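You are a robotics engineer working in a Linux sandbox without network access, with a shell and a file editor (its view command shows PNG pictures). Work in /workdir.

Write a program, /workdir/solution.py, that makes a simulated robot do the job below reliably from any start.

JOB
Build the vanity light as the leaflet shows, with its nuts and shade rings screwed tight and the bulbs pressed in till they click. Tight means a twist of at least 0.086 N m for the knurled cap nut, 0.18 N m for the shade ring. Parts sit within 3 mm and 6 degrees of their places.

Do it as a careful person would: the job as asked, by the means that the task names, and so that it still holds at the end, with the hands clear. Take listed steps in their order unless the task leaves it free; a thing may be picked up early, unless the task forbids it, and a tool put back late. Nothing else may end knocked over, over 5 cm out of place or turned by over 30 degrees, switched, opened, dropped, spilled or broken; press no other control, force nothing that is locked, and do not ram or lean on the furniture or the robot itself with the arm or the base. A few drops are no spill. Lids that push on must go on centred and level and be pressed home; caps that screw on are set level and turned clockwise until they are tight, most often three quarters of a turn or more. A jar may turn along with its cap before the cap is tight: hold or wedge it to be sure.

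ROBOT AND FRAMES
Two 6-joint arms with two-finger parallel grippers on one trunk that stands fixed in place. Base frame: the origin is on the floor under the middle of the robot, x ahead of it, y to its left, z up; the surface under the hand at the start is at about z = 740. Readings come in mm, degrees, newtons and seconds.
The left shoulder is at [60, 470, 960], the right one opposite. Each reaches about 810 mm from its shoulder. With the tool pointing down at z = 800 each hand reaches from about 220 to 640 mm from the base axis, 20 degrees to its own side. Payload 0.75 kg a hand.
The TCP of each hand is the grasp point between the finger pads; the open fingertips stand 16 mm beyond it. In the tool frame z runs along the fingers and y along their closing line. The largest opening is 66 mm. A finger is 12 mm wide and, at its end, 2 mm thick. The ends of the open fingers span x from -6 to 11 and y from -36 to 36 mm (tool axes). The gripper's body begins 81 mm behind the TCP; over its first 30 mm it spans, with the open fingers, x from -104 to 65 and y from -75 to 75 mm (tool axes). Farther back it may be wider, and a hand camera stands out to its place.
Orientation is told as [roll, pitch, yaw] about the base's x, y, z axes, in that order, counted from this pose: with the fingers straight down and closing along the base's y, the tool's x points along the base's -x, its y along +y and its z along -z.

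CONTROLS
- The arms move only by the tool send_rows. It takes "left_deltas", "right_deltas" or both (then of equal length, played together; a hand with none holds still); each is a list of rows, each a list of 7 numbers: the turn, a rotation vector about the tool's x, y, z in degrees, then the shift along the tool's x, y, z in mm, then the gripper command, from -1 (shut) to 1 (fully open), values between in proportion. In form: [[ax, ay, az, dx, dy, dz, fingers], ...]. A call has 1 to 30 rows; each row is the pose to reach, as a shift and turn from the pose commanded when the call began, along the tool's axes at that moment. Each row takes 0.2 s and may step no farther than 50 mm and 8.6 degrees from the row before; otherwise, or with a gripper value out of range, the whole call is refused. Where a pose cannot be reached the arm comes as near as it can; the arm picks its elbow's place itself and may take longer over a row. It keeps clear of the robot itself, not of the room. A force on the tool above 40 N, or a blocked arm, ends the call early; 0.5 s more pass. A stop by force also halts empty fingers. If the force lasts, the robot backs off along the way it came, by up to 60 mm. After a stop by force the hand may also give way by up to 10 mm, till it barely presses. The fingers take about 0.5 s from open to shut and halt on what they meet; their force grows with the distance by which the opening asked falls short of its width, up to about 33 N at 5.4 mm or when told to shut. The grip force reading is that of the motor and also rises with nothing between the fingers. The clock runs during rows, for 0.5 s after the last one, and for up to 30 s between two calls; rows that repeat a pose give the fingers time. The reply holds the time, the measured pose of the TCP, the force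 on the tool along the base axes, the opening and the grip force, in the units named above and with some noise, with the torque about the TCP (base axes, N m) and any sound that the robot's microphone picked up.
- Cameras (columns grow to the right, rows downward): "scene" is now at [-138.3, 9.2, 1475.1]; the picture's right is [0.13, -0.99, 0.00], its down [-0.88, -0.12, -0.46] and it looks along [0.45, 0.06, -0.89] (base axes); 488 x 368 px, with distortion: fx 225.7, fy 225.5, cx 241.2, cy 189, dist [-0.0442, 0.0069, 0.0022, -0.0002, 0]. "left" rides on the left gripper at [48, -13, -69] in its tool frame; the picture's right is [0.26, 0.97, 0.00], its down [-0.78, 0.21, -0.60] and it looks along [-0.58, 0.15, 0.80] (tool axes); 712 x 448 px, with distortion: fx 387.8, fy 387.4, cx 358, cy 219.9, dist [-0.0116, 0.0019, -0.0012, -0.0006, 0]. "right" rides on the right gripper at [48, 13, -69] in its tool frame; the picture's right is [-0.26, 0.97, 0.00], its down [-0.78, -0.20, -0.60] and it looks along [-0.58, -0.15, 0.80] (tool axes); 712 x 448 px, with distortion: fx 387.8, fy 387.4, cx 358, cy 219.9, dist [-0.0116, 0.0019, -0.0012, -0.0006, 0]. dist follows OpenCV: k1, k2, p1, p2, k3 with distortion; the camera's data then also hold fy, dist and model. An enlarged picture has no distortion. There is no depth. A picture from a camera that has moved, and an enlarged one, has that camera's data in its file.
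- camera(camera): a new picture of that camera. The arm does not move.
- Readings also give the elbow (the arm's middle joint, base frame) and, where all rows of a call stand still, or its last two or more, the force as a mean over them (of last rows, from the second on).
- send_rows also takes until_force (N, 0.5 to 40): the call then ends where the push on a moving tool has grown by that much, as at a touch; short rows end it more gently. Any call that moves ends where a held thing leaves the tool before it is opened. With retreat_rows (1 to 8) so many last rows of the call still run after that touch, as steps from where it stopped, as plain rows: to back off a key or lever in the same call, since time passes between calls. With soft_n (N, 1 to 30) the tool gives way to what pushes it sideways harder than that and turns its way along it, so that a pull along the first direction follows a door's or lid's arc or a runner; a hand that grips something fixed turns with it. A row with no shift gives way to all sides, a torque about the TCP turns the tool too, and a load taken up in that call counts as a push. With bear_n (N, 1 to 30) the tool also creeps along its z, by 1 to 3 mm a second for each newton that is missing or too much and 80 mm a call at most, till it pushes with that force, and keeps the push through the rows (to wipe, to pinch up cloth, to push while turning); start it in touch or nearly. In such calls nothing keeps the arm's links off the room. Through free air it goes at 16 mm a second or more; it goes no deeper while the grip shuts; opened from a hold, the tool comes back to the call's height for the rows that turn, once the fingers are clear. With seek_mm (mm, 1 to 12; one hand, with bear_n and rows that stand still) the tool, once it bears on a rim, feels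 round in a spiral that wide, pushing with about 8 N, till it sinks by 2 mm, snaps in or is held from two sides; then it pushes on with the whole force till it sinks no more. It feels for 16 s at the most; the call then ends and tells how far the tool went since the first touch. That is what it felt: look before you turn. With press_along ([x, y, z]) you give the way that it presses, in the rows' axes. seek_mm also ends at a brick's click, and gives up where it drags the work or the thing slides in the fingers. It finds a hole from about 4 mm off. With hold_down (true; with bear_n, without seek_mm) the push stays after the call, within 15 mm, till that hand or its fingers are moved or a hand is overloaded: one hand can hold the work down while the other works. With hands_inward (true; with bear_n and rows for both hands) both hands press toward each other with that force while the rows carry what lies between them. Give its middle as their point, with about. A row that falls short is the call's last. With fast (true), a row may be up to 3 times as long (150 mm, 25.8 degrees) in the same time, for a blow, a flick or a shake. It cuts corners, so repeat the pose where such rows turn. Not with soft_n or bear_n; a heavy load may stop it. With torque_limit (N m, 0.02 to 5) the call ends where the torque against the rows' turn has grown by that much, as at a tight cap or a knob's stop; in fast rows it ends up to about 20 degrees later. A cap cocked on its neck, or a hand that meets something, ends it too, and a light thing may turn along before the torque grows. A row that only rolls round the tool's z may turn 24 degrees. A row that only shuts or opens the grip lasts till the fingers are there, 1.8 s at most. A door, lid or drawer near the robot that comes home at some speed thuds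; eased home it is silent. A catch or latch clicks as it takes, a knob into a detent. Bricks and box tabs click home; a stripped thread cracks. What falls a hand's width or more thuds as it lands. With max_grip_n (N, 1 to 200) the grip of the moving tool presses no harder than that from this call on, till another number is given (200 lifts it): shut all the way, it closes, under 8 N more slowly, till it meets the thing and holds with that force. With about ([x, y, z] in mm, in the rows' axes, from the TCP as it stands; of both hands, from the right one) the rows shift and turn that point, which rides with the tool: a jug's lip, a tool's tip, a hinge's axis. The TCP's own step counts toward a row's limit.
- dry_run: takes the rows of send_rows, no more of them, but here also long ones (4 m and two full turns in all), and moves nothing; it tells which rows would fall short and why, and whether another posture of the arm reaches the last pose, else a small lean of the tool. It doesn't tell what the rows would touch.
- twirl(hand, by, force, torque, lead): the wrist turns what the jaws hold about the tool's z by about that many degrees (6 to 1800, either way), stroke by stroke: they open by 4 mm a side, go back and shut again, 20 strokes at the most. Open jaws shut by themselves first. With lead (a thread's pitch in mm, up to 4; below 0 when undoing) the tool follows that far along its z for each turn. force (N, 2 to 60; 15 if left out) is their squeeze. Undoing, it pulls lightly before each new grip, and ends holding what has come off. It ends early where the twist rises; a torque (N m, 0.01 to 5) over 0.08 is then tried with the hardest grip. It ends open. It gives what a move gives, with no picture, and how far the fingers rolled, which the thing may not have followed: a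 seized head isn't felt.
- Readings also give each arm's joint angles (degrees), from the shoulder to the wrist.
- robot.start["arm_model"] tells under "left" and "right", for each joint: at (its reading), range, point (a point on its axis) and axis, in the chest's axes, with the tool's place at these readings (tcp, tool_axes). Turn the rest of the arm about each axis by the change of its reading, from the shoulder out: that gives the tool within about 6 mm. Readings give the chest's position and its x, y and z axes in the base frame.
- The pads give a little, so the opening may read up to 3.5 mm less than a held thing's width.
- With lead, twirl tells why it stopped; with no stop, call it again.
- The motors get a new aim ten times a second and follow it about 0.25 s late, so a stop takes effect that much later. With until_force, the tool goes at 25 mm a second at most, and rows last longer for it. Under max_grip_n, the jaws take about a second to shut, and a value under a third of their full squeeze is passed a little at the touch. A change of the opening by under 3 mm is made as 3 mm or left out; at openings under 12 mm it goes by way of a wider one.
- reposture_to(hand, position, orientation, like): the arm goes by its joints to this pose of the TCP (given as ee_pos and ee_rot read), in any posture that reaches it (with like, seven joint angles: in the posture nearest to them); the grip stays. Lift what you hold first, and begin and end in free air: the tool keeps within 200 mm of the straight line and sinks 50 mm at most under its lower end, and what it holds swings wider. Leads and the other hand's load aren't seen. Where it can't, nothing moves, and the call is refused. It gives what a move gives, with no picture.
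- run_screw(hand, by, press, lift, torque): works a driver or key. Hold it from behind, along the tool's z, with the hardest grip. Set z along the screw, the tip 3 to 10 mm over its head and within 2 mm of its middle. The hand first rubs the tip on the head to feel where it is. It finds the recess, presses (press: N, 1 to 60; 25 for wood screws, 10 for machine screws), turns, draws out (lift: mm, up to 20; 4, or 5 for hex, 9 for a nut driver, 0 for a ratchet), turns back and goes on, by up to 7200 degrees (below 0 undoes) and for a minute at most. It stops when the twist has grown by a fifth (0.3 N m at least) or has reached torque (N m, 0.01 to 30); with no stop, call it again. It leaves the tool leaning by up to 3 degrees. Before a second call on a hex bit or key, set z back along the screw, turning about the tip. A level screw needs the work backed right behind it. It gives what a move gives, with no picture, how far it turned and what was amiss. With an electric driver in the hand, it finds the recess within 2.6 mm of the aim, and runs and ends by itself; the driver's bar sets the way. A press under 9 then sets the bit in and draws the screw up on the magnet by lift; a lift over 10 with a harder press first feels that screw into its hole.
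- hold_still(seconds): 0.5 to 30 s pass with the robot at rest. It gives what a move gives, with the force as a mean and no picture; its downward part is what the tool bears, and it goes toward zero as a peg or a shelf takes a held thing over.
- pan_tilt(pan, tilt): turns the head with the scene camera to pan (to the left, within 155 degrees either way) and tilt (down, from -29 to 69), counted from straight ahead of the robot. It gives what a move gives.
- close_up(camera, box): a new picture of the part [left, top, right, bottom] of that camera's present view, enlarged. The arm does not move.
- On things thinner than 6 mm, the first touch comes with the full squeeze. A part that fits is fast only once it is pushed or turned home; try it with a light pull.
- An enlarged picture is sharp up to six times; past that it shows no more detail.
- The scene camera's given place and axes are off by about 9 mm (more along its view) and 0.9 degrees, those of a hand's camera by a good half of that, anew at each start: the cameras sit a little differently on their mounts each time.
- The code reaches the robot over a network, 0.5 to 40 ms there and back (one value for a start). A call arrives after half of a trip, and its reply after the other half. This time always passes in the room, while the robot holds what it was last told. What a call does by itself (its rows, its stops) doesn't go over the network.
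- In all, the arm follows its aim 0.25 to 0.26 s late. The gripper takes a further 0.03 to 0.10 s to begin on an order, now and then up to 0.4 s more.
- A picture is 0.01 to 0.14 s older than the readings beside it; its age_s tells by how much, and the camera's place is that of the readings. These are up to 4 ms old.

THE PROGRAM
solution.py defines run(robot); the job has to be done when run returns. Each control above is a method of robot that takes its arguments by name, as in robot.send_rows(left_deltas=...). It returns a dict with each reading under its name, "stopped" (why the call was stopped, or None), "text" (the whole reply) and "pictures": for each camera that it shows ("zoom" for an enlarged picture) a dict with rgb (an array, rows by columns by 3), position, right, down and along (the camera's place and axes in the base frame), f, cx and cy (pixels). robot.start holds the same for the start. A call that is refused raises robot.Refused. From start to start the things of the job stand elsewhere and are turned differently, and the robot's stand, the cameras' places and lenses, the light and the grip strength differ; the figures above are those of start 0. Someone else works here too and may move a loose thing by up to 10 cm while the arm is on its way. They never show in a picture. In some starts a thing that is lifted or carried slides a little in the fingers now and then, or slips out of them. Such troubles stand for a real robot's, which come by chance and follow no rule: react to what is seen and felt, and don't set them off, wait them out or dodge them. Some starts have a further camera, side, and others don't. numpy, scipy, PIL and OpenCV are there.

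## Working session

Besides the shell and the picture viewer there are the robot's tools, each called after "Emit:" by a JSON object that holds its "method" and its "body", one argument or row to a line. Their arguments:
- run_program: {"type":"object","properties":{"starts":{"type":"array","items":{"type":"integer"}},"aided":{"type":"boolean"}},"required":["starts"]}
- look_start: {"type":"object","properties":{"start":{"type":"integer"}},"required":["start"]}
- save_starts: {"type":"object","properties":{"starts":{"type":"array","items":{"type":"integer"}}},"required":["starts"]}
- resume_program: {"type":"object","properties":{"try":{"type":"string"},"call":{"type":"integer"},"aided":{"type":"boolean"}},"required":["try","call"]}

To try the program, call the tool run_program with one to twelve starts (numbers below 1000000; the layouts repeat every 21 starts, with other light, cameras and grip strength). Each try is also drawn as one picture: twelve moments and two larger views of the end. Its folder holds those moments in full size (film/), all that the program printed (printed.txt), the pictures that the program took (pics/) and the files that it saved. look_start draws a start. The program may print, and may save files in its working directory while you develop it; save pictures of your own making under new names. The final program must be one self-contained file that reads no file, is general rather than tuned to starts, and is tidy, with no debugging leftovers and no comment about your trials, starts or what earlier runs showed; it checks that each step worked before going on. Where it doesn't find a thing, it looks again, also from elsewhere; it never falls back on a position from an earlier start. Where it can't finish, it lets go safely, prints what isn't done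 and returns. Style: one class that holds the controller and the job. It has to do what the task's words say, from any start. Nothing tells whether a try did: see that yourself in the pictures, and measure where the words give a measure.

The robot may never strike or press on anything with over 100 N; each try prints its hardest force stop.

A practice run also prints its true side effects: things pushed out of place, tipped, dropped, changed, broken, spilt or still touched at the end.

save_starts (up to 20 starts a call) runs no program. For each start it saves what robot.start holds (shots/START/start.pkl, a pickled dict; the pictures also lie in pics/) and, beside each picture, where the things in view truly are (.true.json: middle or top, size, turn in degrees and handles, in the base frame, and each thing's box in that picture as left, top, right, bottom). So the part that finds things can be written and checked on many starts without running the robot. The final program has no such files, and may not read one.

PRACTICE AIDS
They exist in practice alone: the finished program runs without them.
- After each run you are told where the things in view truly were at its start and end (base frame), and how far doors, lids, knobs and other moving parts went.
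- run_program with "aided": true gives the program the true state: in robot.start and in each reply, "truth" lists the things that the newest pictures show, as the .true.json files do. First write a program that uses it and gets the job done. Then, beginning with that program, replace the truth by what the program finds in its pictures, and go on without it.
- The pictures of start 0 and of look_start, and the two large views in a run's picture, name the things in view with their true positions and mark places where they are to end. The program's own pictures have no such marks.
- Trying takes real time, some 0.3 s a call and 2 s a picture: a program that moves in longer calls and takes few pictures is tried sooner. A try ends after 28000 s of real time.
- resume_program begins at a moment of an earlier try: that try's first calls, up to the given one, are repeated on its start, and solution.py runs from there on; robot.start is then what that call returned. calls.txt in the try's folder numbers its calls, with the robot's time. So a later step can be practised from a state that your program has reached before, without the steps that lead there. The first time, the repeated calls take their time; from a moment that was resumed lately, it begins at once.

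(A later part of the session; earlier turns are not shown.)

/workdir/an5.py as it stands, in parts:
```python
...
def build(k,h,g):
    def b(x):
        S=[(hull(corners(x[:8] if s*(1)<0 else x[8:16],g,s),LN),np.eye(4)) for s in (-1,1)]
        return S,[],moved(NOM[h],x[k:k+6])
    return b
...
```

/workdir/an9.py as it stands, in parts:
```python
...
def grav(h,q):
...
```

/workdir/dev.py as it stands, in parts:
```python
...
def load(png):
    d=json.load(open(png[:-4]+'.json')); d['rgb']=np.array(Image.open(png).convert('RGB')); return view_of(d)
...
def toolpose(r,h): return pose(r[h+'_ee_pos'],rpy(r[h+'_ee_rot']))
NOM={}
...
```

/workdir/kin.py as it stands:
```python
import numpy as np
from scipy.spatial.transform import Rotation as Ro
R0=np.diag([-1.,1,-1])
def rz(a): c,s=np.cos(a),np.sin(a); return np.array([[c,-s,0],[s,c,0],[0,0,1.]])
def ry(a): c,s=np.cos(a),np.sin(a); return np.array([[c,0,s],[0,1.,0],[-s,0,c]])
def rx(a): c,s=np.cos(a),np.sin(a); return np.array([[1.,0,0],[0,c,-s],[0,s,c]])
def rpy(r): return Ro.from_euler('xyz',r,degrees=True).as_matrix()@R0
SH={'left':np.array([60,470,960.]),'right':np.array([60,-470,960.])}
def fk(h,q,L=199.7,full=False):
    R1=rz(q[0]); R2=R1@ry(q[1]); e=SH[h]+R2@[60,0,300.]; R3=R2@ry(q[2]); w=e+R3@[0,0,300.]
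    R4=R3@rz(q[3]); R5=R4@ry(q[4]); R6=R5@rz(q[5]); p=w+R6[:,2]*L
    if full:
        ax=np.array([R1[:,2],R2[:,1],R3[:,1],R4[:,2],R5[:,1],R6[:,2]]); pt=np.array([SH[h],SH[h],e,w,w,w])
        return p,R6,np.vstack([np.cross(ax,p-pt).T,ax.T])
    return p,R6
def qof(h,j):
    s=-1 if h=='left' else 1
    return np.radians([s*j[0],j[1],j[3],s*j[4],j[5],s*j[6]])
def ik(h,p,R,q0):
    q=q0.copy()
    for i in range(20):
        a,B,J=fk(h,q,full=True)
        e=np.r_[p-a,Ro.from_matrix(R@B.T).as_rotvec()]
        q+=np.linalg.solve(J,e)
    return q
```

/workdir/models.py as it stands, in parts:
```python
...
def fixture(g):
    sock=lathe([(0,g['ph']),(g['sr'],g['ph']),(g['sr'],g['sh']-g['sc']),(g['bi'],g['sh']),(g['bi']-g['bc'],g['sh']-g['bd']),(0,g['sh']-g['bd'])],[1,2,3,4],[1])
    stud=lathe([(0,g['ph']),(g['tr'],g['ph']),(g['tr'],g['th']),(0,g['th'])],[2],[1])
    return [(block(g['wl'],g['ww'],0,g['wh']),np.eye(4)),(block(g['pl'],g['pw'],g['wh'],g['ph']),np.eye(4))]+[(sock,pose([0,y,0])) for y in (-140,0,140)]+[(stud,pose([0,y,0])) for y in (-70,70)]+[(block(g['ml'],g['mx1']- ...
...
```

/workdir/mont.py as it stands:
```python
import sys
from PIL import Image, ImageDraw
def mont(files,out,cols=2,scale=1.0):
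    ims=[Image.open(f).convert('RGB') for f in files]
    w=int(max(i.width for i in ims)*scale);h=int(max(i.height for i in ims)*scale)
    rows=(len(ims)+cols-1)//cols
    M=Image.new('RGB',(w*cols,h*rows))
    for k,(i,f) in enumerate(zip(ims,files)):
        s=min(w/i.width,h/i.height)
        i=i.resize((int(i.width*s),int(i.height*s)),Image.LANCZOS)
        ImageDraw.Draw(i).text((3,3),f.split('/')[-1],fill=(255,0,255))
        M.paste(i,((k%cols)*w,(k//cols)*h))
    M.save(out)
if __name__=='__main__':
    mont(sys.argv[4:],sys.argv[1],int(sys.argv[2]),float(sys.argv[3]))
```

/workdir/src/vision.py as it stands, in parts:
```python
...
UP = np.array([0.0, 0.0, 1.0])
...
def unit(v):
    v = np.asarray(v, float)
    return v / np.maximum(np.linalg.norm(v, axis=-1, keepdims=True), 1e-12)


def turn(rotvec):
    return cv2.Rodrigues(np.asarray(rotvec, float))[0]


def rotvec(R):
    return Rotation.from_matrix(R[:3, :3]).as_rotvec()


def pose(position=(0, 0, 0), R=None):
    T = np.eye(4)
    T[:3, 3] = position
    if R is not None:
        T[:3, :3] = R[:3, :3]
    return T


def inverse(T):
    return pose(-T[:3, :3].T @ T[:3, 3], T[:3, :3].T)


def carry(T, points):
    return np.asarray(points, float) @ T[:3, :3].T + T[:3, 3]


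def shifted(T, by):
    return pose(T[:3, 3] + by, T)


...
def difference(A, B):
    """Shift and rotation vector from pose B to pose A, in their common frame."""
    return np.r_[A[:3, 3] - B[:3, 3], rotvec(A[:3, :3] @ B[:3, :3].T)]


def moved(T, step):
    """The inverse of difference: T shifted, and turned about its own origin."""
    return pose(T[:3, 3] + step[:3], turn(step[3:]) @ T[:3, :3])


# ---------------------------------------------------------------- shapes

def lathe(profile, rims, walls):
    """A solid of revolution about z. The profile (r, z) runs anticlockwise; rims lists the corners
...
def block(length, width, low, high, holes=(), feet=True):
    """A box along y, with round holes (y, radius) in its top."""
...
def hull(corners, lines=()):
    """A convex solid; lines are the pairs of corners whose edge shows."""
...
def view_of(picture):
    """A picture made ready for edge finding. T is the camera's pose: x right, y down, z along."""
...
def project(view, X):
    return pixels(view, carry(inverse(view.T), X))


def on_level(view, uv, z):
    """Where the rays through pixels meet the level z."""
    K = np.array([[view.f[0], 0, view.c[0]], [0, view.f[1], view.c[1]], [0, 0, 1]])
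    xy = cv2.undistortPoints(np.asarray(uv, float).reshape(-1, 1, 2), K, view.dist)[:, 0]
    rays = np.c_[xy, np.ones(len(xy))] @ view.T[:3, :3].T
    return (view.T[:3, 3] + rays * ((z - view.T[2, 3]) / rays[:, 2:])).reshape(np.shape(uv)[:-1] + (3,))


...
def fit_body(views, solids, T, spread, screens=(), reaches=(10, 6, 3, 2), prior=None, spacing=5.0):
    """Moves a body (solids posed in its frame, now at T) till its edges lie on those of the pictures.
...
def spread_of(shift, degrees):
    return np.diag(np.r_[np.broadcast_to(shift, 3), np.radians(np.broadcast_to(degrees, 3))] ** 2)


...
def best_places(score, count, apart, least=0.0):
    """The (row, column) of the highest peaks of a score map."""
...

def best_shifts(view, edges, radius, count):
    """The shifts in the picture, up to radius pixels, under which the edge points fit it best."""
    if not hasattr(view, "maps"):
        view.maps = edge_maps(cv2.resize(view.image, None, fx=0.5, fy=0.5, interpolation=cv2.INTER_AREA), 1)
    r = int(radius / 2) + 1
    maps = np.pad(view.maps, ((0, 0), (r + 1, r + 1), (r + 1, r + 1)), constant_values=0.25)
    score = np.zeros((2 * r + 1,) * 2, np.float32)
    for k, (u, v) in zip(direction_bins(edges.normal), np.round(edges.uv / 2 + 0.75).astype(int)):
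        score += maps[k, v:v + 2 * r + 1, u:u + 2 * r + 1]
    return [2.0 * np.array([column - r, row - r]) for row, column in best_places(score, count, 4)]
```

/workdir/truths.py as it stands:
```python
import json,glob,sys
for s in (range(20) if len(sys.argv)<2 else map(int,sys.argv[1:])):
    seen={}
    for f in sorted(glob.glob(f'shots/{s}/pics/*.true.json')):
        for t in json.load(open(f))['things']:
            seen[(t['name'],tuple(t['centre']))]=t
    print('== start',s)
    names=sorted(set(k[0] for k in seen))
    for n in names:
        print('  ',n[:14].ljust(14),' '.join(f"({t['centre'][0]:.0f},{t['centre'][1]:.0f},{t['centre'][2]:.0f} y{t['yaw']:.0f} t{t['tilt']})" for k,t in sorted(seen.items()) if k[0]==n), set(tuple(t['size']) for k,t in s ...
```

```bash
cd /workdir; python3 - <<'EOF'
import pickle,numpy as np
from dev import *
from scipy.optimize import least_squares
D=[]
for s in range(20):
    d=pickle.load(open(f'/workdir/shots/{s}/start.pkl','rb'))
    m=d['arm_model']
    print(s,d['chest position'],[m[h]['point'][1] for h in('left','right')],d['left_ee_pos'],d['right_ee_pos'],d['left_finger_gap'],[difference(inverse(toolpose(d,h))@view_of(d['pictures'][h]).T,NOM[h])*[1,1,1,57,57,57] for h in ('left',)])
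    for h in ('left','right'):
        q=qof(h,m[h]['at']); p,R=fk(h,q); D.append(np.r_[p-np.array(m[h]['tcp'])-d['chest position'],p-d[h+'_ee_pos']])
print(np.mean(D,0),np.std(D,0))
EOF
```

```text
0 [0.0, 0.1, 960.0] [[60.0, 470.0, 0.0], [60.0, -470.0, 0.0]] [375.5, 184.3, 1009.6] [347.0, -71.2, 1021.3] 66.0 [array([-0.24, -0.9 ,  0.03, -0.  ,  0.08,  0.06])]
1 [-0.0, -0.1, 960.2] [[60.0, 470.0, 0.0], [60.0, -470.0, 0.0]] [397.2, 258.2, 1030.3] [335.9, -111.5, 1017.9] 65.9 [array([ 0.4 , -0.84,  0.05,  0.09,  0.03,  0.02])]
2 [0.0, 0.1, 959.8] [[60.0, 470.0, 0.0], [60.0, -470.0, 0.0]] [424.1, 313.4, 1022.8] [351.7, -43.4, 1025.4] 66.0 [array([-0.42,  1.88,  0.15,  0.15,  0.12, -0.09])]
3 [-0.1, -0.1, 960.2] [[60.0, 470.0, 0.0], [60.0, -470.0, 0.0]] [277.2, 86.4, 1090.0] [351.3, -227.8, 1083.2] 66.0 [array([-0.75, -0.86,  0.28, -0.01,  0.05,  0.06])]
4 [-0.1, -0.0, 959.9] [[60.0, 470.0, 0.0], [60.0, -470.0, 0.0]] [345.1, 237.0, 1025.6] [276.3, -88.4, 1068.5] 65.9 [array([ 0.66,  0.7 , -0.35, -0.06,  0.01, -0.05])]
5 [-0.0, 0.1, 960.2] [[60.0, 470.0, 0.0], [60.0, -470.0, 0.0]] [349.5, 55.5, 970.6] [362.7, -208.2, 1052.3] 65.9 [array([ 0.68,  0.26,  0.06,  0.04, -0.05, -0.05])]
6 [0.0, -0.1, 960.0] [[60.0, 470.0, 0.0], [60.0, -470.0, 0.0]] [351.3, 227.5, 1057.6] [344.1, -81.8, 995.1] 66.1 [array([-1.  , -0.42,  0.01, -0.04, -0.04, -0.08])]
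7 [-0.0, -0.1, 959.9] [[60.0, 470.0, 0.0], [60.0, -470.0, 0.0]] [350.1, 51.9, 970.3] [308.2, -174.7, 1088.7] 65.9 [array([ 0.38,  1.04, -0.02, -0.05, -0.04,  0.02])]
8 [-0.0, -0.0, 960.0] [[60.0, 470.0, 0.0], [60.0, -470.0, 0.0]] [271.9, 101.2, 1070.7] [335.2, -114.6, 1046.9] 65.9 [array([-1.16, -0.26,  0.  , -0.05,  0.14, -0.07])]
9 [-0.2, 0.0, 960.1] [[60.0, 470.0, 0.0], [60.0, -470.0, 0.0]] [406.4, 285.1, 1009.1] [346.0, -75.1, 970.9] 66.0 [array([ 0.  ,  1.76,  0.06,  0.02,  0.01, -0.06])]
10 [-0.0, -0.1, 959.9] [[60.0, 470.0, 0.0], [60.0, -470.0, 0.0]] [328.8, 259.3, 1092.5] [290.0, -5.6, 1044.2] 66.0 [array([-1.72,  0.48, -0.17, -0.09,  0.04, -0.03])]
11 [0.1, 0.2, 960.2] [[60.0, 470.0, 0.0], [60.0, -470.0, 0.0]] [392.7, 421.8, 1088.1] [290.1, 0.8, 1040.1] 65.9 [array([-0.84, -0.26,  0.1 ,  0.04,  0.04,  0.07])]
12 [-0.2, -0.0, 959.8] [[60.0, 470.0, 0.0], [60.0, -470.0, 0.0]] [324.6, 142.2, 1001.6] [263.4, -120.8, 1088.7] 66.0 [array([-0.9 ,  0.24,  0.05,  0.05,  0.11,  0.07])]
13 [-0.0, 0.0, 959.9] [[60.0, 470.0, 0.0], [60.0, -470.0, 0.0]] [369.3, 390.4, 1087.8] [353.4, -11.0, 968.5] 66.0 [array([-0.94, -0.64, -0.22,  0.05,  0.08,  0.07])]
14 [0.2, -0.2, 960.2] [[60.0, 470.0, 0.0], [60.0, -470.0, 0.0]] [398.0, 390.7, 1060.5] [352.9, -25.7, 1003.6] 65.9 [array([0.9 , 1.24, 0.19, 0.03, 0.12, 0.08])]
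15 [-0.0, 0.1, 960.1] [[60.0, 470.0, 0.0], [60.0, -470.0, 0.0]] [396.0, 277.0, 1009.3] [284.0, -57.9, 1043.1] 65.9 [array([-0.18, -0.52,  0.1 ,  0.14,  0.04, -0.03])]
16 [0.0, -0.1, 960.0] [[60.0, 470.0, 0.0], [60.0, -470.0, 0.0]] [316.3, 159.6, 1079.2] [312.2, -167.0, 1083.3] 66.1 [array([ 0.36,  1.3 , -0.15,  0.01,  0.18, -0.07])]
17 [0.1, -0.1, 960.1] [[60.0, 470.0, 0.0], [60.0, -470.0, 0.0]] [298.3, 192.0, 1098.3] [274.8, -92.5, 1084.2] 65.9 [array([ 0.54, -0.62, -0.03, -0.05,  0.01,  0.01])]
18 [-0.1, -0.2, 960.0] [[60.0, 470.0, 0.0], [60.0, -470.0, 0.0]] [304.5, 182.0, 1075.0] [340.9, -94.6, 999.4] 65.9 [array([ 0.38,  1.1 ,  0.43, -0.01, -0.03,  0.05])]
19 [-0.1, 0.1, 960.0] [[60.0, 470.0, 0.0], [60.0, -470.0, 0.0]] [373.5, 240.5, 1054.2] [347.9, -65.1, 970.0] 66.0 [array([ 0.48,  0.98,  0.06, -0.04,  0.08, -0.08])]
[ 0.23  0.05 -0.1   0.21 -0.03 -0.05] [0.12 0.31 0.17 0.15 0.29 0.15]
```

```bash
cd /workdir; df -h . | tail -1; rm -f m1.png; python3 mont.py m1.png 4 0.55 $(ls runs/006_start0/pics/0[2-5]*zoom.png | head -16); python3 truths.py 0
```

```text
/dev/vda        252G  2.1G   80G   3% /
== start 0
   frosted dish s (327,523,766 y80 t0) (558,509,766 y7 t0) (609,-197,766 y-52 t0) {(122.0, 122.0, 34.0)}
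   knurled cap nu (262,-262,749 y-82 t87) (420,-220,759 y90 t0) {(18.0, 18.0, 20.0)}
   lamp cover bar (327,150,760 y-90 t0) {(410.0, 56.0, 22.0)}
   push-in bulb   (408,699,759 y35 t76) (528,709,759 y59 t76) {(45.0, 45.0, 74.0)}
   shade gasket   (573,195,759 y90 t0) (573,275,759 y90 t0) (573,355,759 y90 t0) {(49.0, 49.0, 4.0)}
   shade ring     (560,13,759 y-124 t0) (581,116,759 y-70 t0) {(44.0, 44.0, 20.0)}
   socket cup     (335,-161,758 y-98 t0) (367,-339,755 y-167 t16) (420,-140,758 y90 t0) {(52.0, 52.0, 18.0)}
```

View /workdir/m1.png

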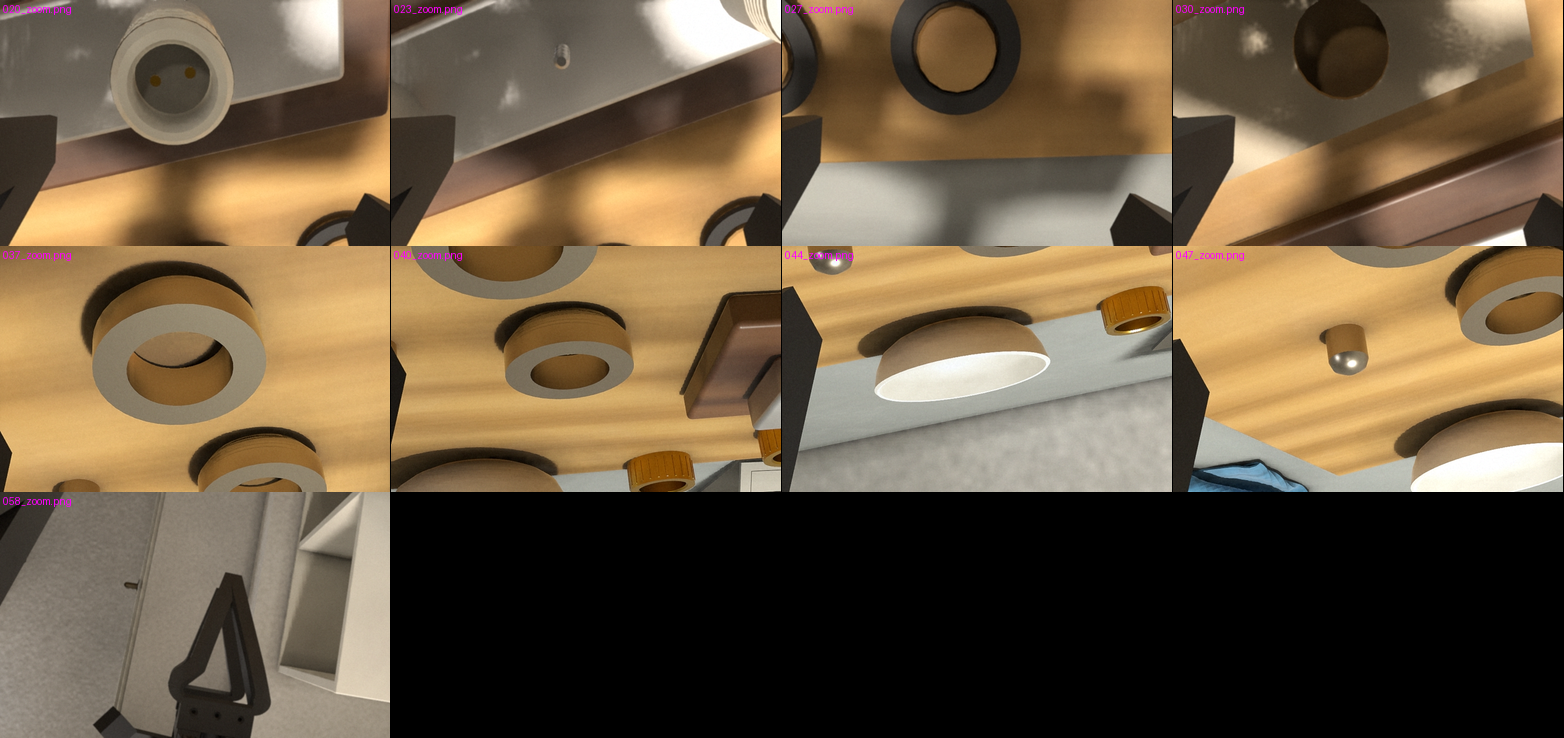

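```bash
cd /workdir; cat > an11.py <<'EOF'
from an9 import *
rows=[]
for run in ('006_start1','006_start3','006_start5','006_start18','006_start0'):
    log,_=pickle.load(open(f'runs/{run}/log.pkl','rb')); prev={}
    for n,k,r,p,cmd in log:
        if 'time_s' not in r: continue
        for h in cmd:
            q=qof(h,r[h+'_joint angles']); T=toolpose(r,h); q=ik(h,T[:3,3],T[:3,:3],q); qc=ik(h,cmd[h][:3,3],cmd[h][:3,:3],q)
            if n=='send_rows' and h+'_deltas' in k and h in prev:
                nr=len(k[h+'_deltas']); rows.append(np.r_[int(run[9:])*2+(h=='left'),np.degrees(qc-prev[h][0])/nr,np.degrees(qc-q),grav(h,q),np.degrees(q-prev[h][1]),q])
            prev[h]=(qc,q)
A=np.array(rows); pickle.dump(A,open('fric.pkl','wb'))
for j in range(6):
    v,b,g,dq=A[:,1+j],A[:,7+j],A[:,13+j],A[:,19+j]
    for s in (1,-1):
        m=(s*dq>0.5)&(s*v>0)
        X=np.c_[np.ones(m.sum()),g[m],abs(v[m])]; c=np.linalg.lstsq(X,b[m],rcond=None)[0]
        print(j,s,m.sum(),'b=%.2f + %.3f g + %.3f v'%tuple(c),'res',np.std(X@c-b[m]).round(2),'g',g[m].mean().round(2),g[m].std().round(2),'per arm',[round(float(np.mean((b[m]-X@c)[A[m,0]==a])),2) for a in np.unique(A[m,0])])
EOF
python3 an11.py
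```

```text
0 1 70 b=0.13 + 0.000 g + 0.037 v res 0.18 g 0.0 0.0 per arm [-0.09, -0.01, 0.04, 0.06, -0.04, 0.09, -0.05, -0.06, -0.09, 0.05]
0 -1 69 b=-0.07 + 0.000 g + -0.059 v res 0.29 g 0.0 0.0 per arm [-0.11, 0.03, -0.01, 0.1, 0.07, -0.08, -0.2, -0.02, 0.01, 0.12]
1 1 91 b=0.11 + -0.028 g + 0.051 v res 0.24 g 8.92 1.93 per arm [-0.0, 0.01, -0.04, 0.04, 0.09, -0.18, 0.06, 0.02, 0.05, -0.02]
1 -1 75 b=-0.01 + -0.224 g + -0.113 v res 0.54 g 6.15 2.56 per arm [0.55, 0.13, -0.17, 0.26, -0.03, -0.06, -0.24, -0.12, 0.27, -0.17]
2 1 98 b=0.77 + -0.257 g + 0.066 v res 0.45 g 3.99 0.26 per arm [-0.27, 0.05, 0.02, -0.17, 0.07, 0.07, 0.26, -0.13, 0.09, -0.01]
2 -1 66 b=0.66 + -0.418 g + -0.047 v res 0.42 g 4.19 0.25 per arm [-0.03, 0.02, 0.11, -0.05, -0.29, 0.0, 0.06, 0.08, -0.08, 0.04]
3 1 45 b=0.11 + -0.453 g + 0.037 v res 0.24 g -0.05 0.08 per arm [0.16, -0.1, -0.08, -0.06, -0.08, -0.05, 0.13, 0.27, -0.05]
3 -1 48 b=-0.10 + -0.428 g + -0.048 v res 0.21 g 0.05 0.08 per arm [0.35, -0.09, 0.07, -0.13, 0.01, -0.06, 0.02, 0.15, -0.17]
4 1 78 b=0.32 + -0.022 g + 0.032 v res 0.27 g -0.04 0.1 per arm [0.11, 0.02, -0.03, 0.03, 0.08, 0.04, -0.15, -0.08, -0.01, 0.0]
4 -1 101 b=-0.07 + -0.330 g + -0.066 v res 0.29 g 0.05 0.11 per arm [0.01, 0.01, 0.01, -0.14, -0.01, 0.07, -0.08, 0.1, 0.12, -0.04]
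5 1 72 b=0.07 + -0.275 g + 0.032 v res 0.32 g -0.0 0.01 per arm [-0.6, 0.1, 0.01, 0.03, -0.0, 0.08, 0.1, -0.05, -0.12, 0.16]
5 -1 67 b=-0.16 + -3.968 g + -0.029 v res 0.35 g -0.0 0.01 per arm [-0.07, 0.25, 0.02, 0.16, 0.03, -0.11, -0.14, -0.11, -0.02, 0.17]
```

```bash
cd /workdir; cat runs/006_start0/pics/02{2_left,3_zoom}.json; echo; python3 - <<'EOF'
import pickle
log,_=pickle.load(open('/workdir/runs/006_start0/log.pkl','rb'))
for n,k,r,p,c in log[18:24]: print(n,k if n!='send_rows' else '',r['text'][:900] if n!='send_rows' else r['text'][:1200]);print('--')
EOF
head -30 runs/006_start0/calls.txt | cut -c1-150; python3 -c "
import pickle,numpy as np
x,n=pickle.load(open('/workdir/fingers.pkl','rb'));print(x[:16].round(3))
for r,h,k,d in n: print(r,h,x[k:k+3].round(1),np.degrees(x[k+3:k+6]).round(2))"
```

```text
{"position": [411.2, 237.3, 944.7], "right": [0.2915, 0.9565, -0.0009], "down": [0.7745, -0.2354, 0.5871], "along": [0.5614, -0.1718, -0.8095], "f": 387.8, "cx": 358.0, "cy": 219.9, "fy": 387.4, "dist": [-0.0116, 0.0019, -0.0012, -0.0006, 0], "model": "radial", "age_s": 0.037}{"position": [411.2, 236.9, 944.6], "right": [0.2921, 0.9563, -0.0009], "down": [0.7744, -0.236, 0.587], "along": [0.5612, -0.1722, -0.8096], "f": 772.4, "cx": 391.2, "cy": 440.1, "age_s": 0.034}
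close_up {'camera': 'left', 'box': [168.8223738615461, 0.0, 524.8223738615461, 224.0]} 1.99 times; it has an f, cx and cy of its own
--
send_rows  time_s: 9.9
left_ee_pos: [457.4, 224.4, 875.1]
left_ee_rot: [-0.2, 0.7, -31.7]
left_force: [-7.3, 2.9, -0.2]
left_ft_torque: [-0.01, -0.18, -0.06]
left_finger_gap: 66.0
left_grasp_force: 0.1
left_joint angles: [31.6, 28.4, 0.0, 85.4, 0.3, 67.0, -0.2]
left_elbow: [225.8, 367.8, 1196.2]
right_ee_pos: [232.2, -520.3, 1096.3]
right_ee_rot: [0.2, 0.7, 0.0]
right_force: [3.7, -0.5, 1.3]
right_ft_torque: [-0.05, -0.15, -0.08]
right_finger_gap: 66.0
right_grasp_force: 0.1
right_joint angles: [-16.3, -33.0, 0.0, 113.0, 0.0, 100.7, -16.4]
right_elbow: [-49.0, -438.0, 1244.1]
left joints allow a turn about the tool's z of: [170.0, -170.0]
chest position: [0.0, 0.1, 960.0]
chest axes: [[1.0, 0.0, 0.0], [0.0, 1.0, 0.0], [0.0, 0.0, 1.0]]
head pan, tilt: [15.0, 50.0]
--
camera {'camera': 'left'} taken
--
close_up {'camera': 'left', 'box': [162.1980781861485, 0.0, 518.1980781861485, 224.0]} 1.99 times; it has an f, cx and cy of its own
--
send_rows  time_s: 11.3
left_ee_pos: [582.5, 354.6, 873.8]
left_ee_rot: [-0.2, 0.9, -12.7]
left_force: [-11.4, 3.2, -1.4]
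left_ft_torque: [-0.01, -0.17, 0.01]
left_finger_gap: 66.0
left_grasp_force: 0.1
left_joint angles: [12.4, 42.3, 0.0, 60.8, 0.2, 77.8, -0.3]
left_elbow: [300.0, 416.9, 1141.9]
right_ee_pos: [232.1, -520.2, 1096.2]
right_ee_rot: [0.2, 0.7, 0.0]
right_force: [4.1, -0.2, 2.3]
right_ft_torque: [-0.06, -0.13, -0.01]
right_finger_gap: 66.0
right_grasp_force: 0.2
right_joint angles: [-16.3, -33.0, 0.0, 113.0, 0.0, 100.8, -16.4]
right_elbow: [-49.0, -438.0, 1244.1]
left joints allow a turn about the tool's z of: [170.0, -170.0]
chest position: [0.0, 0.1, 960.0]
chest axes: [[1.0, 0.0, 0.0], [0.0, 1.0, 0.0], [0.0, 0.0, 1.0]]
head pan, tilt: [15.0, 50.0]
--
camera {'camera': 'left'} taken
--
1 1.2 s pan_tilt
2 3.0 s reposture_to
3 5.1 s reposture_to
4 5.1 s camera
5 5.1 s close_up
6 5.1 s close_up
7 5.2 s close_up
8 5.2 s close_up
9 5.2 s close_up
10 5.2 s close_up
11 5.2 s close_up
12 5.2 s close_up
13 5.2 s close_up
14 5.3 s close_up
15 6.6 s send_rows
16 7.5 s send_rows
17 9.0 s send_rows
18 9.0 s camera
19 9.0 s close_up
20 9.9 s send_rows
21 9.9 s camera
22 10.0 s close_up
23 11.3 s send_rows
24 11.3 s camera
25 11.3 s close_up
26 13.0 s send_rows
27 13.0 s camera
28 13.0 s close_up
29 15.2 s send_rows
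30 17.5 s send_rows
[ 7.92  -2.12  16.007  1.612  0.191  0.356  0.095  0.444  7.925 -2.083
 15.997  1.68   0.192  0.359  0.099  0.444]
006_start1 left [ 1.   2.  -1.1] [-0.23  0.41  0.51]
006_start1 right [-4.6 -0.5  0.3] [ 0.12  0.13 -0.32]
006_start3 left [-5.3  3.7 -1.9] [ 0.71  0.08 -0.03]
006_start3 right [-5.4  1.5  1.6] [-0.03  0.97 -0.23]
006_start5 left [-7.7 -5.1  1. ] [-0.14  0.35  0.33]
006_start5 right [-2.4 -3.2  3.9] [-0.02  0.69  0.21]
006_start18 left [ 9.4 -0.6 -8.4] [ 0.57  0.78 -0.06]
006_start18 right [ 0.8 -3.5 -8.2] [-0.31  0.31  0.35]
```

```bash
cd /workdir; cat > src/arms.py <<'EOF'


# ---------------------------------------------------------------- the arms

DOWN = np.diag([-1.0, 1.0, -1.0])
UPPER_ARM, ELBOW_OFFSET, FOREARM, HAND = 300.0, 60.0, 300.0, 199.7
LIMITS = np.radians([[-170, -100, 8, -120, 18, -170], [170, 68.5, 165, 120, 122, 170]])
REACH = 594.0
OPENING, FINGERTIP = 66.0, 16.0
# What is unknown about an arm: its joints' zeros, the place of its foot, and that of its fingers.
ARM_SPREAD = np.r_[np.radians([1.0, 1.0, 1.0, 2.5, 2.0, 2.0]), [5, 3, 1], np.radians([0.25] * 3),
                   [0.7, 0.4, 0.8], np.radians([0.3] * 3)]


def spins(axis, angles):
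    """Rotations about x, y or z (0, 1, 2), for one angle or many."""
    i, j = (axis + 1) % 3, (axis + 2) % 3
    R = np.zeros(np.shape(angles) + (3, 3))
    R[..., axis, axis] = 1
    R[..., i, i] = R[..., j, j] = np.cos(angles)
    R[..., j, i] = np.sin(angles)
    R[..., i, j] = -R[..., j, i]
    return R


def forward(q):
    """The tool's pose, counted from the shoulder, and how it shifts and turns with each joint."""
    frames, R = [], np.eye(3)
    for axis, angle in zip((2, 1, 1, 2, 1, 2), q):
        R = R @ spins(axis, angle)
        frames.append(R)
    elbow = frames[1] @ [ELBOW_OFFSET, 0, UPPER_ARM]
    wrist = elbow + frames[2][:, 2] * FOREARM
    tcp = wrist + R[:, 2] * HAND
    axes = np.array([frame[:, axis] for frame, axis in zip(frames, (2, 1, 1, 2, 1, 2))])
    levers = tcp - np.array([0 * tcp, 0 * tcp, elbow, wrist, wrist, wrist])
    return pose(tcp, R), np.vstack([np.cross(axes, levers).T, axes.T])


def backward(T):
    """The joint angles for one tool pose or many, and the wrist's distance from the shoulder."""
    wrist = T[..., :3, 3] - HAND * T[..., :3, 2]
    distance = np.linalg.norm(wrist, axis=-1)
    upper, lean = math.hypot(UPPER_ARM, ELBOW_OFFSET), math.atan2(ELBOW_OFFSET, UPPER_ARM)
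    bend = np.arccos(np.clip((distance ** 2 - upper ** 2 - FOREARM ** 2) / (2 * upper * FOREARM), -1, 0.995))
    waist = np.arctan2(wrist[..., 1], wrist[..., 0])
    shoulder = np.arccos(wrist[..., 2] / distance) - np.arctan2(FOREARM * np.sin(bend), upper + FOREARM * np.cos(bend))
    R = np.swapaxes(spins(2, waist) @ spins(1, shoulder + bend), -1, -2) @ T[..., :3, :3]
    return np.stack([waist, shoulder - lean, bend + lean, np.arctan2(R[..., 1, 2], R[..., 0, 2]),
                     np.arccos(np.clip(R[..., 2, 2], -1, 1)), np.arctan2(R[..., 2, 1], -R[..., 2, 0])], -1), distance


def friction(q):
    """How far each joint's command leads it while it turns down (first row) or up (second row)."""
    reach = np.hypot(*forward(q)[0][:2, 3]) / 460
    return np.radians([[-0.17, -0.25 - 2.05 * reach, -1.0, -0.2, -0.2, -0.25], [0.17, -0.12, -0.08, 0.2, 0.4, 0.25]])


def camera_mount(side):
    """The hand camera's pose in the tool's frame, as drawn."""
    along = unit([-0.5777, 0.153 * side, 0.8018])
    right = unit(np.cross(along, UP))
    return pose([48, -13 * side, -69], np.c_[right, np.cross(along, right), along])


def fingers(gap, grown=0.0):
    """The ends of both fingers as solids in the tool's frame."""
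    solids = []
    for side in (-1, 1):
        corners = [(x + grown * np.sign(x - 4), side * (gap / 2 + y), z)
                   for z, xs, ys in ((16.0 + grown, (9.2, -0.8), (-grown, 1.65 + grown)),
                                     (-29.0, (18.2, -16.5), (4.4 - grown, 21.6 + grown))) for y in ys for x in xs]
        solids.append(hull(corners, [(0, 1), (2, 6), (1, 5), (0, 4), (0, 2)]))
    return solids


def finger_screens(gap):
    """Solids that cover all of the fingers that the hand's camera sees."""
    roots = [hull([(x, side * (gap / 2 + y), z) for y in (3.5, 26)
                   for x, z in ((19, -29), (-18, -29), (32, -45), (32, -70), (-33, -70))]) for side in (-1, 1)]
    return fingers(gap, 0.8) + roots
EOF
cat > src/things.py <<'EOF'


# ---------------------------------------------------------------- the things (each from the middle of its foot)

TABLE, MAT = 740.0, 749.0
SOCKETS, STUDS = (-140.0, 0.0, 140.0), (-70.0, 70.0)
SOCKET_TOP, STUD_TOP = 78.6, 48.4
SOCKET = lathe([(0, 31.5), (16, 31.5), (16, 76.8), (14.4, 78.6), (11.8, 78.6), (10.5, 77), (10.5, 64), (0, 64)],
               [1, 2, 4, 6], [1])
STUD = lathe([(0, 31.5), (2.3, 31.5), (2.3, 48.4), (0, 48.4)], [2], [1])
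WOOD, PLATE = block(450.3, 98.9, 0, 13.2), block(399.6, 46.3, 13.2, 31.5)
FIXTURE = ([(WOOD, pose()), (PLATE, pose())] + [(SOCKET, pose([0, y, 0])) for y in SOCKETS]
           + [(STUD, pose([0, y, 0])) for y in STUDS])
EOF
cat > src/job.py <<'EOF'


class VanityLight:
    """Builds the vanity light. Poses are in the base frame, as the calibrated arms know it."""

    def __init__(self, robot):
        self.robot = robot
        self.reply = robot.start
        self.fixture = None
        self.mounted = []
        self.arms = [self.new_arm("left", 1), self.new_arm("right", -1)]
        self.take_readings(robot.start)

    # ------------------------------------------------------------ where the arms are

    def new_arm(self, name, side):
        start = self.robot.start
        shoulder = np.array(start["arm_model"][name]["point"][1]) + np.round(start["chest position"])
        arm = Record(name=name, side=side, shoulder=shoulder, error=np.zeros(18), sightings=[], mount=camera_mount(side),
                     lead=np.zeros((2, 6)), way=np.ones(6, int), aim=None, opening=OPENING, held=None)
        arm.told_mount = inverse(self.told_pose(arm, start)) @ view_of(start["pictures"][name]).T
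        return arm

    @staticmethod
    def told_pose(arm, reply):
        R = Rotation.from_euler("xyz", reply[arm.name + "_ee_rot"], degrees=True).as_matrix()
        return pose(reply[arm.name + "_ee_pos"], R @ DOWN)

    def take_readings(self, reply):
        self.reply = reply
        for arm in self.arms:
            arm.q = backward(shifted(self.told_pose(arm, reply), -arm.shoulder))[0]
            arm.gap = reply[arm.name + "_finger_gap"]

    @staticmethod
    def tool(arm, q=None):
        """The pose of the fingers at the joint readings q, or at the present ones."""
        e = arm.error
        T = forward((arm.q if q is None else q) + e[:6])[0]
        return pose(arm.shoulder + e[6:9], turn(e[9:12])) @ T @ moved(pose(), e[12:])

    @staticmethod
    def joints(arm, T):
        """The inverse of tool(), for one pose or many, with the wrist's distance from the shoulder."""
        e = arm.error
        q, distance = backward(inverse(pose(arm.shoulder + e[6:9], turn(e[9:12]))) @ T @ inverse(moved(pose(), e[12:])))
        return q - e[:6], distance

    def calibrate(self, with_fixture=False):
        """Fits the arms' errors, and if asked the fixture's place, to all sightings of the fixture."""
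        for _ in range(3):
            H = np.diag(1 / np.r_[ARM_SPREAD, ARM_SPREAD, np.array([300, 300, 1]) * (1 if with_fixture else 1e-7)] ** 2)
            g = -H @ np.r_[self.arms[0].error, self.arms[1].error, 0, 0, 0]
            for k, arm in enumerate(self.arms):
                for seen in arm.sightings:
                    tool = self.tool(arm, seen.q)
                    T, p, R = tool @ seen.T, tool[:3, 3], tool[:3, :3]
                    J = np.zeros((6, 39))
                    J[:, 18 * k:18 * k + 18] = np.hstack([forward(seen.q + arm.error[:6])[1], lever(p - arm.shoulder),
                                                          np.kron(np.eye(2), R)])
                    J = lever(T[:3, 3] - p) @ J
                    J[[0, 1, 5], [36, 37, 38]] = -1
                    miss = difference(self.fixture, T)
                    weight = seen.weight / max(1.0, math.sqrt(miss @ seen.weight @ miss / 9))
                    H += J.T @ weight @ J
                    g += J.T @ weight @ miss
            step = np.linalg.solve(H, g)
            for k, arm in enumerate(self.arms):
                arm.error = arm.error + step[18 * k:18 * k + 18]
            self.fixture = moved(self.fixture, np.r_[step[36:38], 0, 0, 0, step[38]])

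    # ------------------------------------------------------------ moving

    def lead(self, arm, q):
        """How far the joints' commands must lead them, going the way that they last went."""
        return (friction(q) + arm.lead)[arm.way, range(6)]

    def jump(self, arm, T):
        """Goes to T by the joints. From then on the commanded pose is known, which rows count from."""
        q = self.joints(arm, T)[0]
        arm.way = (q > arm.q).astype(int)
        arm.aim = q + self.lead(arm, q)
        aim = shifted(forward(arm.aim)[0], arm.shoulder)
        angles = Rotation.from_matrix(aim[:3, :3] @ DOWN).as_euler("xyz", degrees=True)
        self.take_readings(self.robot.reposture_to(hand=arm.name, position=aim[:3, 3].tolist(), orientation=angles.tolist()))

    def rows_for(self, arm, path):
        """Rows that carry the soft joints along a path of (joint readings, opening) in spite of their friction."""
        back, last, rows = inverse(forward(arm.aim)[0]), arm.q, []
        arm.asked = np.zeros(6, bool)
        for q, opening in path:
            if q is not None:
                go = abs(q - last) > math.radians(0.03)
                arm.way = np.where(go, q > last, arm.way)
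                arm.aim = np.where(go, q + self.lead(arm, q), arm.aim)
                arm.asked |= go
                last = np.where(go, q, last)
            T, arm.opening = back @ forward(arm.aim)[0], opening
            rows.append(np.r_[np.degrees(rotvec(T)), T[:3, 3], 2 * opening / OPENING - 1])
        return rows

    def follow(self, *moves, learn=0.6, **options):
        """Plays paths, given as pairs of arm and path, together. Tells whether they ran to their end."""
        length = max(len(path) for _, path in moves)
        for first in range(0, length, 30):
            rows = {}
            for arm, path in moves:
                path = (path + [(None, path[-1][1])] * length)[first:min(first + 30, length)]
                rows[arm.name + "_deltas"] = np.array(self.rows_for(arm, path))
            if any(map(too_long, rows.values())):
                options["fast"] = True
            self.take_readings(self.robot.send_rows(**{k: v.tolist() for k, v in rows.items()}, **options))
            if self.reply["stopped"]:
                return False
        for arm, _ in moves:
            surprise = np.clip(arm.aim - arm.q - self.lead(arm, arm.q), -0.012, 0.012)
            arm.lead[arm.way, range(6)] += learn * surprise * arm.asked
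        return True

    def path_through(self, arm, poses, opening=None, pace=1.0):
        """Evenly paced rows from the present pose through poses, easing out at the end."""
        poses = [self.tool(arm)] + list(poses)
        steps = [difference(b, a) for a, b in zip(poses, poses[1:])]
        times = np.r_[0, np.cumsum([max(np.linalg.norm(s[:3]) / 60, np.linalg.norm(s[3:]) / 0.27, 1e-6) / pace for s in steps])]
        ease = min(0.2, 0.3 * times[-1])
        at = np.r_[np.linspace(0, times[-1] - ease, math.ceil(times[-1] - ease) + 1)[1:], times[-1]]
        legs = np.clip(np.searchsorted(times, at) - 1, 0, len(steps) - 1)
        way = [moved(poses[i], steps[i] * (t - times[i]) / (times[i + 1] - times[i])) for i, t in zip(legs, at)]
        return [(q, arm.opening if opening is None else opening) for q in self.joints(arm, np.array(way))[0]]

    def go(self, arm, *poses, opening=None, pace=1.0, **options):
        return self.follow((arm, self.path_through(arm, poses, opening, pace)), **options)

    def settle(self, arm, goal, point, within, height=1.5):
        """Brings a point of the tool's frame to where it is at the pose goal; the wrist does the fine part."""
        for attempt in range(5):
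            T = self.tool(arm)
            miss = difference(goal @ pose(point), T @ pose(point))
            if np.hypot(*miss[:2]) < within and abs(miss[2]) < height and np.linalg.norm(miss[3:]) < 0.03 or attempt == 4:
                return np.hypot(*miss[:2])
            J = lever(T[:3, :3] @ point) @ forward(arm.q + arm.error[:6])[1]
            weight = 1 / np.r_[0.05, 0.05, 0.4 * height, [0.012] * 3]
            for free in ([3, 4], [3, 4, 5], [1, 3, 4, 5], [0, 3, 4, 5], [0, 1, 3, 4, 5], [0, 1, 2, 3, 4, 5]):
                step = np.zeros(6)
                step[free] = np.linalg.lstsq(J[:, free] * weight[:, None], miss * weight, rcond=None)[0]
                if np.linalg.norm((miss - J @ step) * weight) < 2:
                    break
            self.follow((arm, [(arm.q + step, arm.opening)]), learn=0.8)

    # ------------------------------------------------------------ looking

    def snap(self, arm, box=None):
        """A picture from the hand, or an enlarged part of it."""
        if box is None:
            view = view_of(self.robot.camera(camera=arm.name)["pictures"][arm.name])
        else:
            view = view_of(self.robot.close_up(camera=arm.name, box=[float(v) for v in box])["pictures"]["zoom"])
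        view.arm, view.gap = arm, arm.gap
        view.q = backward(shifted(view.T @ inverse(arm.told_mount), -arm.shoulder))[0]
        return self.placed(view)

    def placed(self, view):
        """Gives a view its camera's pose and what blocks it, by the present calibration."""
        view.tool = self.tool(view.arm, view.q)
        view.T = view.tool @ view.arm.mount
        view.screens = [(solid, view.tool) for solid in finger_screens(view.gap)]
        return view

    def find_mount(self, arm, views):
        """Finds how the camera sits on the hand from where the fingers show."""
        rgb = np.median([view.rgb for view in views], 0).astype(np.uint8)
        still = [Record(**{**vars(view), "T": pose(), "screens": []}) for view in views]
        blend = Record(**{**vars(still[0]), "image": cv2.GaussianBlur(np.log(rgb.astype(np.float32) + 25), (0, 0), 0.8)})
        solids = [(solid, inverse(camera_mount(arm.side))) for solid in fingers(views[0].gap)]
        fits = [fit_body([blend], solids, pose(np.r_[shift * 95 / blend.f, depth]), spread_of(5, 0.6), reaches=(14, 8, 4, 2), prior=pose())
                for shift in best_shifts(blend, edges_of(blend, solids), 80, 2) for depth in (-6, 0, 6)]
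        fit = fit_body(still, solids, max(fits, key=lambda f: f.score).T, spread_of(5, 0.5), reaches=(4, 2, 2), prior=pose())
        arm.mount = camera_mount(arm.side) @ inverse(fit.T)
        return fit.score

    def fixture_fit(self, view, guesses, radius):
        """The best fit of the fixture near any of the guessed poses, with the camera's pose in doubt."""
        starts = []
        for T in guesses:
            edges = edges_of(view, [(s, T @ P) for s, P in FIXTURE], view.screens, 8)
            if len(edges.X) > 60:
                starts += [(score * min(1, len(edges.X) / 200) ** 0.3, shift, T, edges) for score, shift in scored_shifts(view, edges, radius, 2)]
        fits = []
        for _, shift, T, edges in sorted(starts, key=lambda s: -s[0])[:4]:
            middle = edges.X.mean(0)
            T = shifted(T, on_level(view, project(view, middle) + shift, middle[2]) - middle)
            fits.append(fit_body([view], FIXTURE, T, spread_of(25, 4), reaches=(14, 10, 6, 3, 2), spacing=7))
        return max(fits, key=lambda f: f.score * min(1, f.count / 200) ** 0.3, default=None)

    def add_sighting(self, view, fit):
        slack = lever(fit.T[:3, 3] - view.tool[:3, 3])
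        spread = 2 * np.linalg.inv(fit.information + 1e-6 * np.eye(6)) + slack @ spread_of([0.4, 0.4, 0.8], 0.15) @ slack.T
        view.arm.sightings.append(Record(q=view.q, T=inverse(view.tool) @ fit.T, weight=np.linalg.inv(spread)))
EOF
python3 - <<'EOF'
s=open('/workdir/src/vision.py').read()
s=s.replace('''# ---------------------------------------------------------------- shapes
''','''def lever(arm):
    """Takes a shift and turn at one point to the shift and turn at another, arm away from it."""
    B = np.eye(6)
    B[:3, 3:] = np.cross(np.eye(3), arm).T
    return B


def too_long(rows):
    """Whether any of these rows steps farther than a plain row may."""
    rows = np.vstack([np.zeros(7), rows])
    turns = Rotation.from_rotvec(rows[:, :3], degrees=True)
    return (np.linalg.norm(np.diff(rows[:, 3:6], axis=0), axis=1).max() > 49.5
            or np.degrees((turns[:-1].inv() * turns[1:]).magnitude()).max() > 8.5)


# ---------------------------------------------------------------- shapes
''')
s=s.replace('''def best_shifts(view, edges, radius, count):
    """The shifts in the picture, up to radius pixels, under which the edge points fit it best."""''','''def scored_shifts(view, edges, radius, count):
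    """The shifts in the picture, up to radius pixels, under which the edge points fit it best, with their scores."""''')
s=s.replace('''    return [2.0 * np.array([column - r, row - r]) for row, column in best_places(score, count, 4)]''','''    return [(score[row, column] / len(edges.uv), 2.0 * np.array([column - r, row - r]))
            for row, column in best_places(score, count, 4)]


def best_shifts(view, edges, radius, count):
    return [shift for _, shift in scored_shifts(view, edges, radius, count)]''')
open('/workdir/src/vision.py','w').write(s)
EOF
cat > build.py <<'EOF'
"""python3 build.py [dev files...]: concatenates the parts into solution.py (and lib.py without dev parts)"""
import sys
parts=['vision','arms','things','job']
s=''.join(open(f'/workdir/src/{p}.py').read().rstrip('\n')+'\n' for p in parts)
open('/workdir/lib.py','w').write(s)
if sys.argv[1:]!=['lib']:
    open('/workdir/solution.py','w').write(s+''.join('\n\n'+open(f).read() for f in sys.argv[1:]))
EOF
cat > harness.py <<'EOF'
import os, pickle, time, traceback
class Logged:
    """dev only: logs all calls (pictures without pixels: they lie in pics/)"""
    def __init__(self, robot):
        self.r=robot; self.start=robot.start; self.Refused=robot.Refused; self.log=[]; self.job=None; self.notes=open('notes.txt','w'); self.t=robot.start.get('time_s',0)
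    def strip(self,r): return {**r,'pictures':{c:{a:b for a,b in p.items() if a!='rgb'} for c,p in r['pictures'].items()}}
    def note(self,*a): print(f'[{len(self.log)} {self.t:.1f}]',*a,file=self.notes,flush=True)
    def __getattr__(self,n):
        f=getattr(self.r,n)
        def call(**k):
            try: r=f(**k)
            except self.Refused as e: self.note('REFUSED',n,e); raise
            self.t=r.get('time_s',self.t)
            st={a.name:dict(aim=None if a.aim is None else a.aim.copy(),way=a.way.copy(),lead=a.lead.copy(),asked=getattr(a,'asked',None),before=a.q.copy()) for a in self.job.arms} if self.job else None
            self.log.append((n,k,self.strip(r),st))
            if r['stopped']: self.note('STOPPED',n,r['stopped'])
            for line in r['text'].split('\n'):
                if n not in('camera','close_up') and not line.startswith(('time_s','left_','right_','chest','head pan','left joints','right joints')) and line.strip(): self.note('   >',n,line[:400])
            return r
        return call
    def save(self): pickle.dump((self.strip(self.start),self.log),open('log.pkl','wb'))
def run(robot):
    np.set_printoptions(precision=2,suppress=True,linewidth=200)
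    r=Logged(robot); job=Dev(r); r.job=job; job.note=r.note
    try: job.main()
    except Exception:
        r.note(traceback.format_exc()); print(traceback.format_exc()[-600:])
    finally: r.save()
EOF
cat > exp2.py <<'EOF'
class Dev(VanityLight):
    def over(self,arm,p,yaw=None,tilt=0):
        yaw=-15*arm.side if yaw is None else yaw
        b=math.atan2(p[1]-arm.shoulder[1],p[0]-arm.shoulder[0])
        return pose(p,spins(2,b)@spins(1,-math.radians(tilt))@spins(2,math.radians(yaw)-b)@DOWN)
    def tiles(self,arm):
        v=self.snap(arm)
        for box in ((0,0,356,224),(356,0,712,224),(178,200,534,424)): self.snap(arm,box)
        return v
    def main(self):
        L,R=self.arms; V={'left':[],'right':[]}; start=int(os.getcwd().split('start')[-1])
        self.jump(R,self.over(R,[230,-200,1100])); self.jump(L,self.over(L,[230,200,1100]))
        for a in self.arms: V[a.name].append(self.tiles(a))
        for l,r in (([430,200,1100],[430,-200,1100]),([430,570,1100],[350,-20,1060]),([230,570,1100],[300,-330,1100])):
            self.follow((L,self.path_through(L,[self.over(L,l)])),(R,self.path_through(R,[self.over(R,r)])))
            for a in self.arms: V[a.name].append(self.tiles(a))
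        if start>=6: return
        t=time.process_time()
        for a in self.arms: self.note('mount',self.find_mount(a,V[a.name]),difference(a.mount,camera_mount(a.side))*[1,1,1,57,57,57])
        truth=self.robot.start['truth']; g=np.mean([t['centre'] for t in truth if 'gasket' in t['name']],0)
        self.fixture=pose([g[0]-128,g[1]-125,MAT])
        for a in self.arms:
            for v in V[a.name]:
                self.placed(v); f=self.fixture_fit(v,[moved(self.fixture,[0,0,0,0,0,y]) for y in (-.05,0,.05)],60)
                if f: self.note(a.name,f.score,f.count,difference(f.T,self.fixture)*[1,1,1,57,57,57])
                if f and f.score>.5 and f.count>150: self.add_sighting(v,f); self.calibrate()
        self.note('cpu',time.process_time()-t)
        def look(a):
            v=self.snap(a); f=fit_body([v],FIXTURE,self.fixture,spread_of(4,1),reaches=(14,10,6,3,2))
            self.note('look',round(f.score,2),f.count,difference(f.T@inverse(self.fixture)@v.tool,v.tool)*[1,1,1,57,57,57])
            if f.score>.45 and f.count>60: self.add_sighting(v,f); self.calibrate()
        def err(a,T): return difference(self.tool(a),T)*[1,1,1,57,57,57]
        # bulbs and stands from near by
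        for t in [t for t in truth if 'bulb' in t['name']][:2]:
            c=np.array(t['centre'],float); d=np.linalg.norm(c[:2]-L.shoulder[:2]); tilt=max(0,(d-520)/3)
            T=self.over(L,c,40,tilt)@pose([0,0,-110]); self.go(L,shifted(T,[0,0,40]),T); self.snap(L); self.note('bulb',err(L,T))
        for y,yaw in ((140,-30),(0,10),(70,-90),(140,30),(-70,-40)):
            p=carry(self.fixture,[0,y,SOCKET_TOP+25]); d=np.linalg.norm(p[:2]-L.shoulder[:2])
            if d>600: continue
            T=self.over(L,p,yaw,max(0,(d-570)/3))
            self.go(L,shifted(self.tool(L),[0,0,35]),shifted(T,[0,0,75]),shifted(T,[0,0,50])); self.note('high',err(L,shifted(T,[0,0,50]))); look(L)
            self.go(L,T); self.note('hover',err(L,T)); look(L); n=len(self.robot.log)
            m=self.settle(L,T,np.array([0,0,16.]),0.3); self.note('settled',m,len(self.robot.log)-n,err(L,T)); look(L)
            T2=shifted(self.tool(L),[0,0,-6]); self.go(L,T2); self.note('down',err(L,T2))
        for a in self.arms: self.note(a.error[:6]*57,a.error[6:9],a.error[9:12]*57,a.error[12:15],a.error[15:]*57,np.degrees(a.lead))
        for o in (50,35,20,5): self.follow((L,[(None,o)])); self.snap(L)
EOF
python3 build.py exp2.py harness.py; python3 - <<'EOF'
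import sys; sys.path.insert(0,'/workdir')
from lib import *
import kin
q=np.array([.3,.4,1.5,.2,1.,-.7]); T,J=forward(q); print(backward(T), np.abs(J-kin.fk('left',q,full=True)[2]).max())
e=1e-6*np.array([1,2,3,4,5,6.]); A=moved(T,e); print((difference(A@pose([10,20,30]),T@pose([10,20,30]))-lever(T[:3,:3]@[10,20,30])@e)*1e6)
import dev; print(abs(camera_mount(1)-dev.NOM['left']).max(),abs(camera_mount(-1)-dev.NOM['right']).max())
EOF
```

```text
(array([ 0.3,  0.4,  1.5,  0.2,  1. , -0.7]), np.float64(481.9154654272183)) 1.8474111129762605e-13
[ 2.27894668e-04 -9.39566852e-04  6.31038606e-04  1.05023615e-11
  9.47829868e-13 -4.07956478e-11]
0.0 0.0
```

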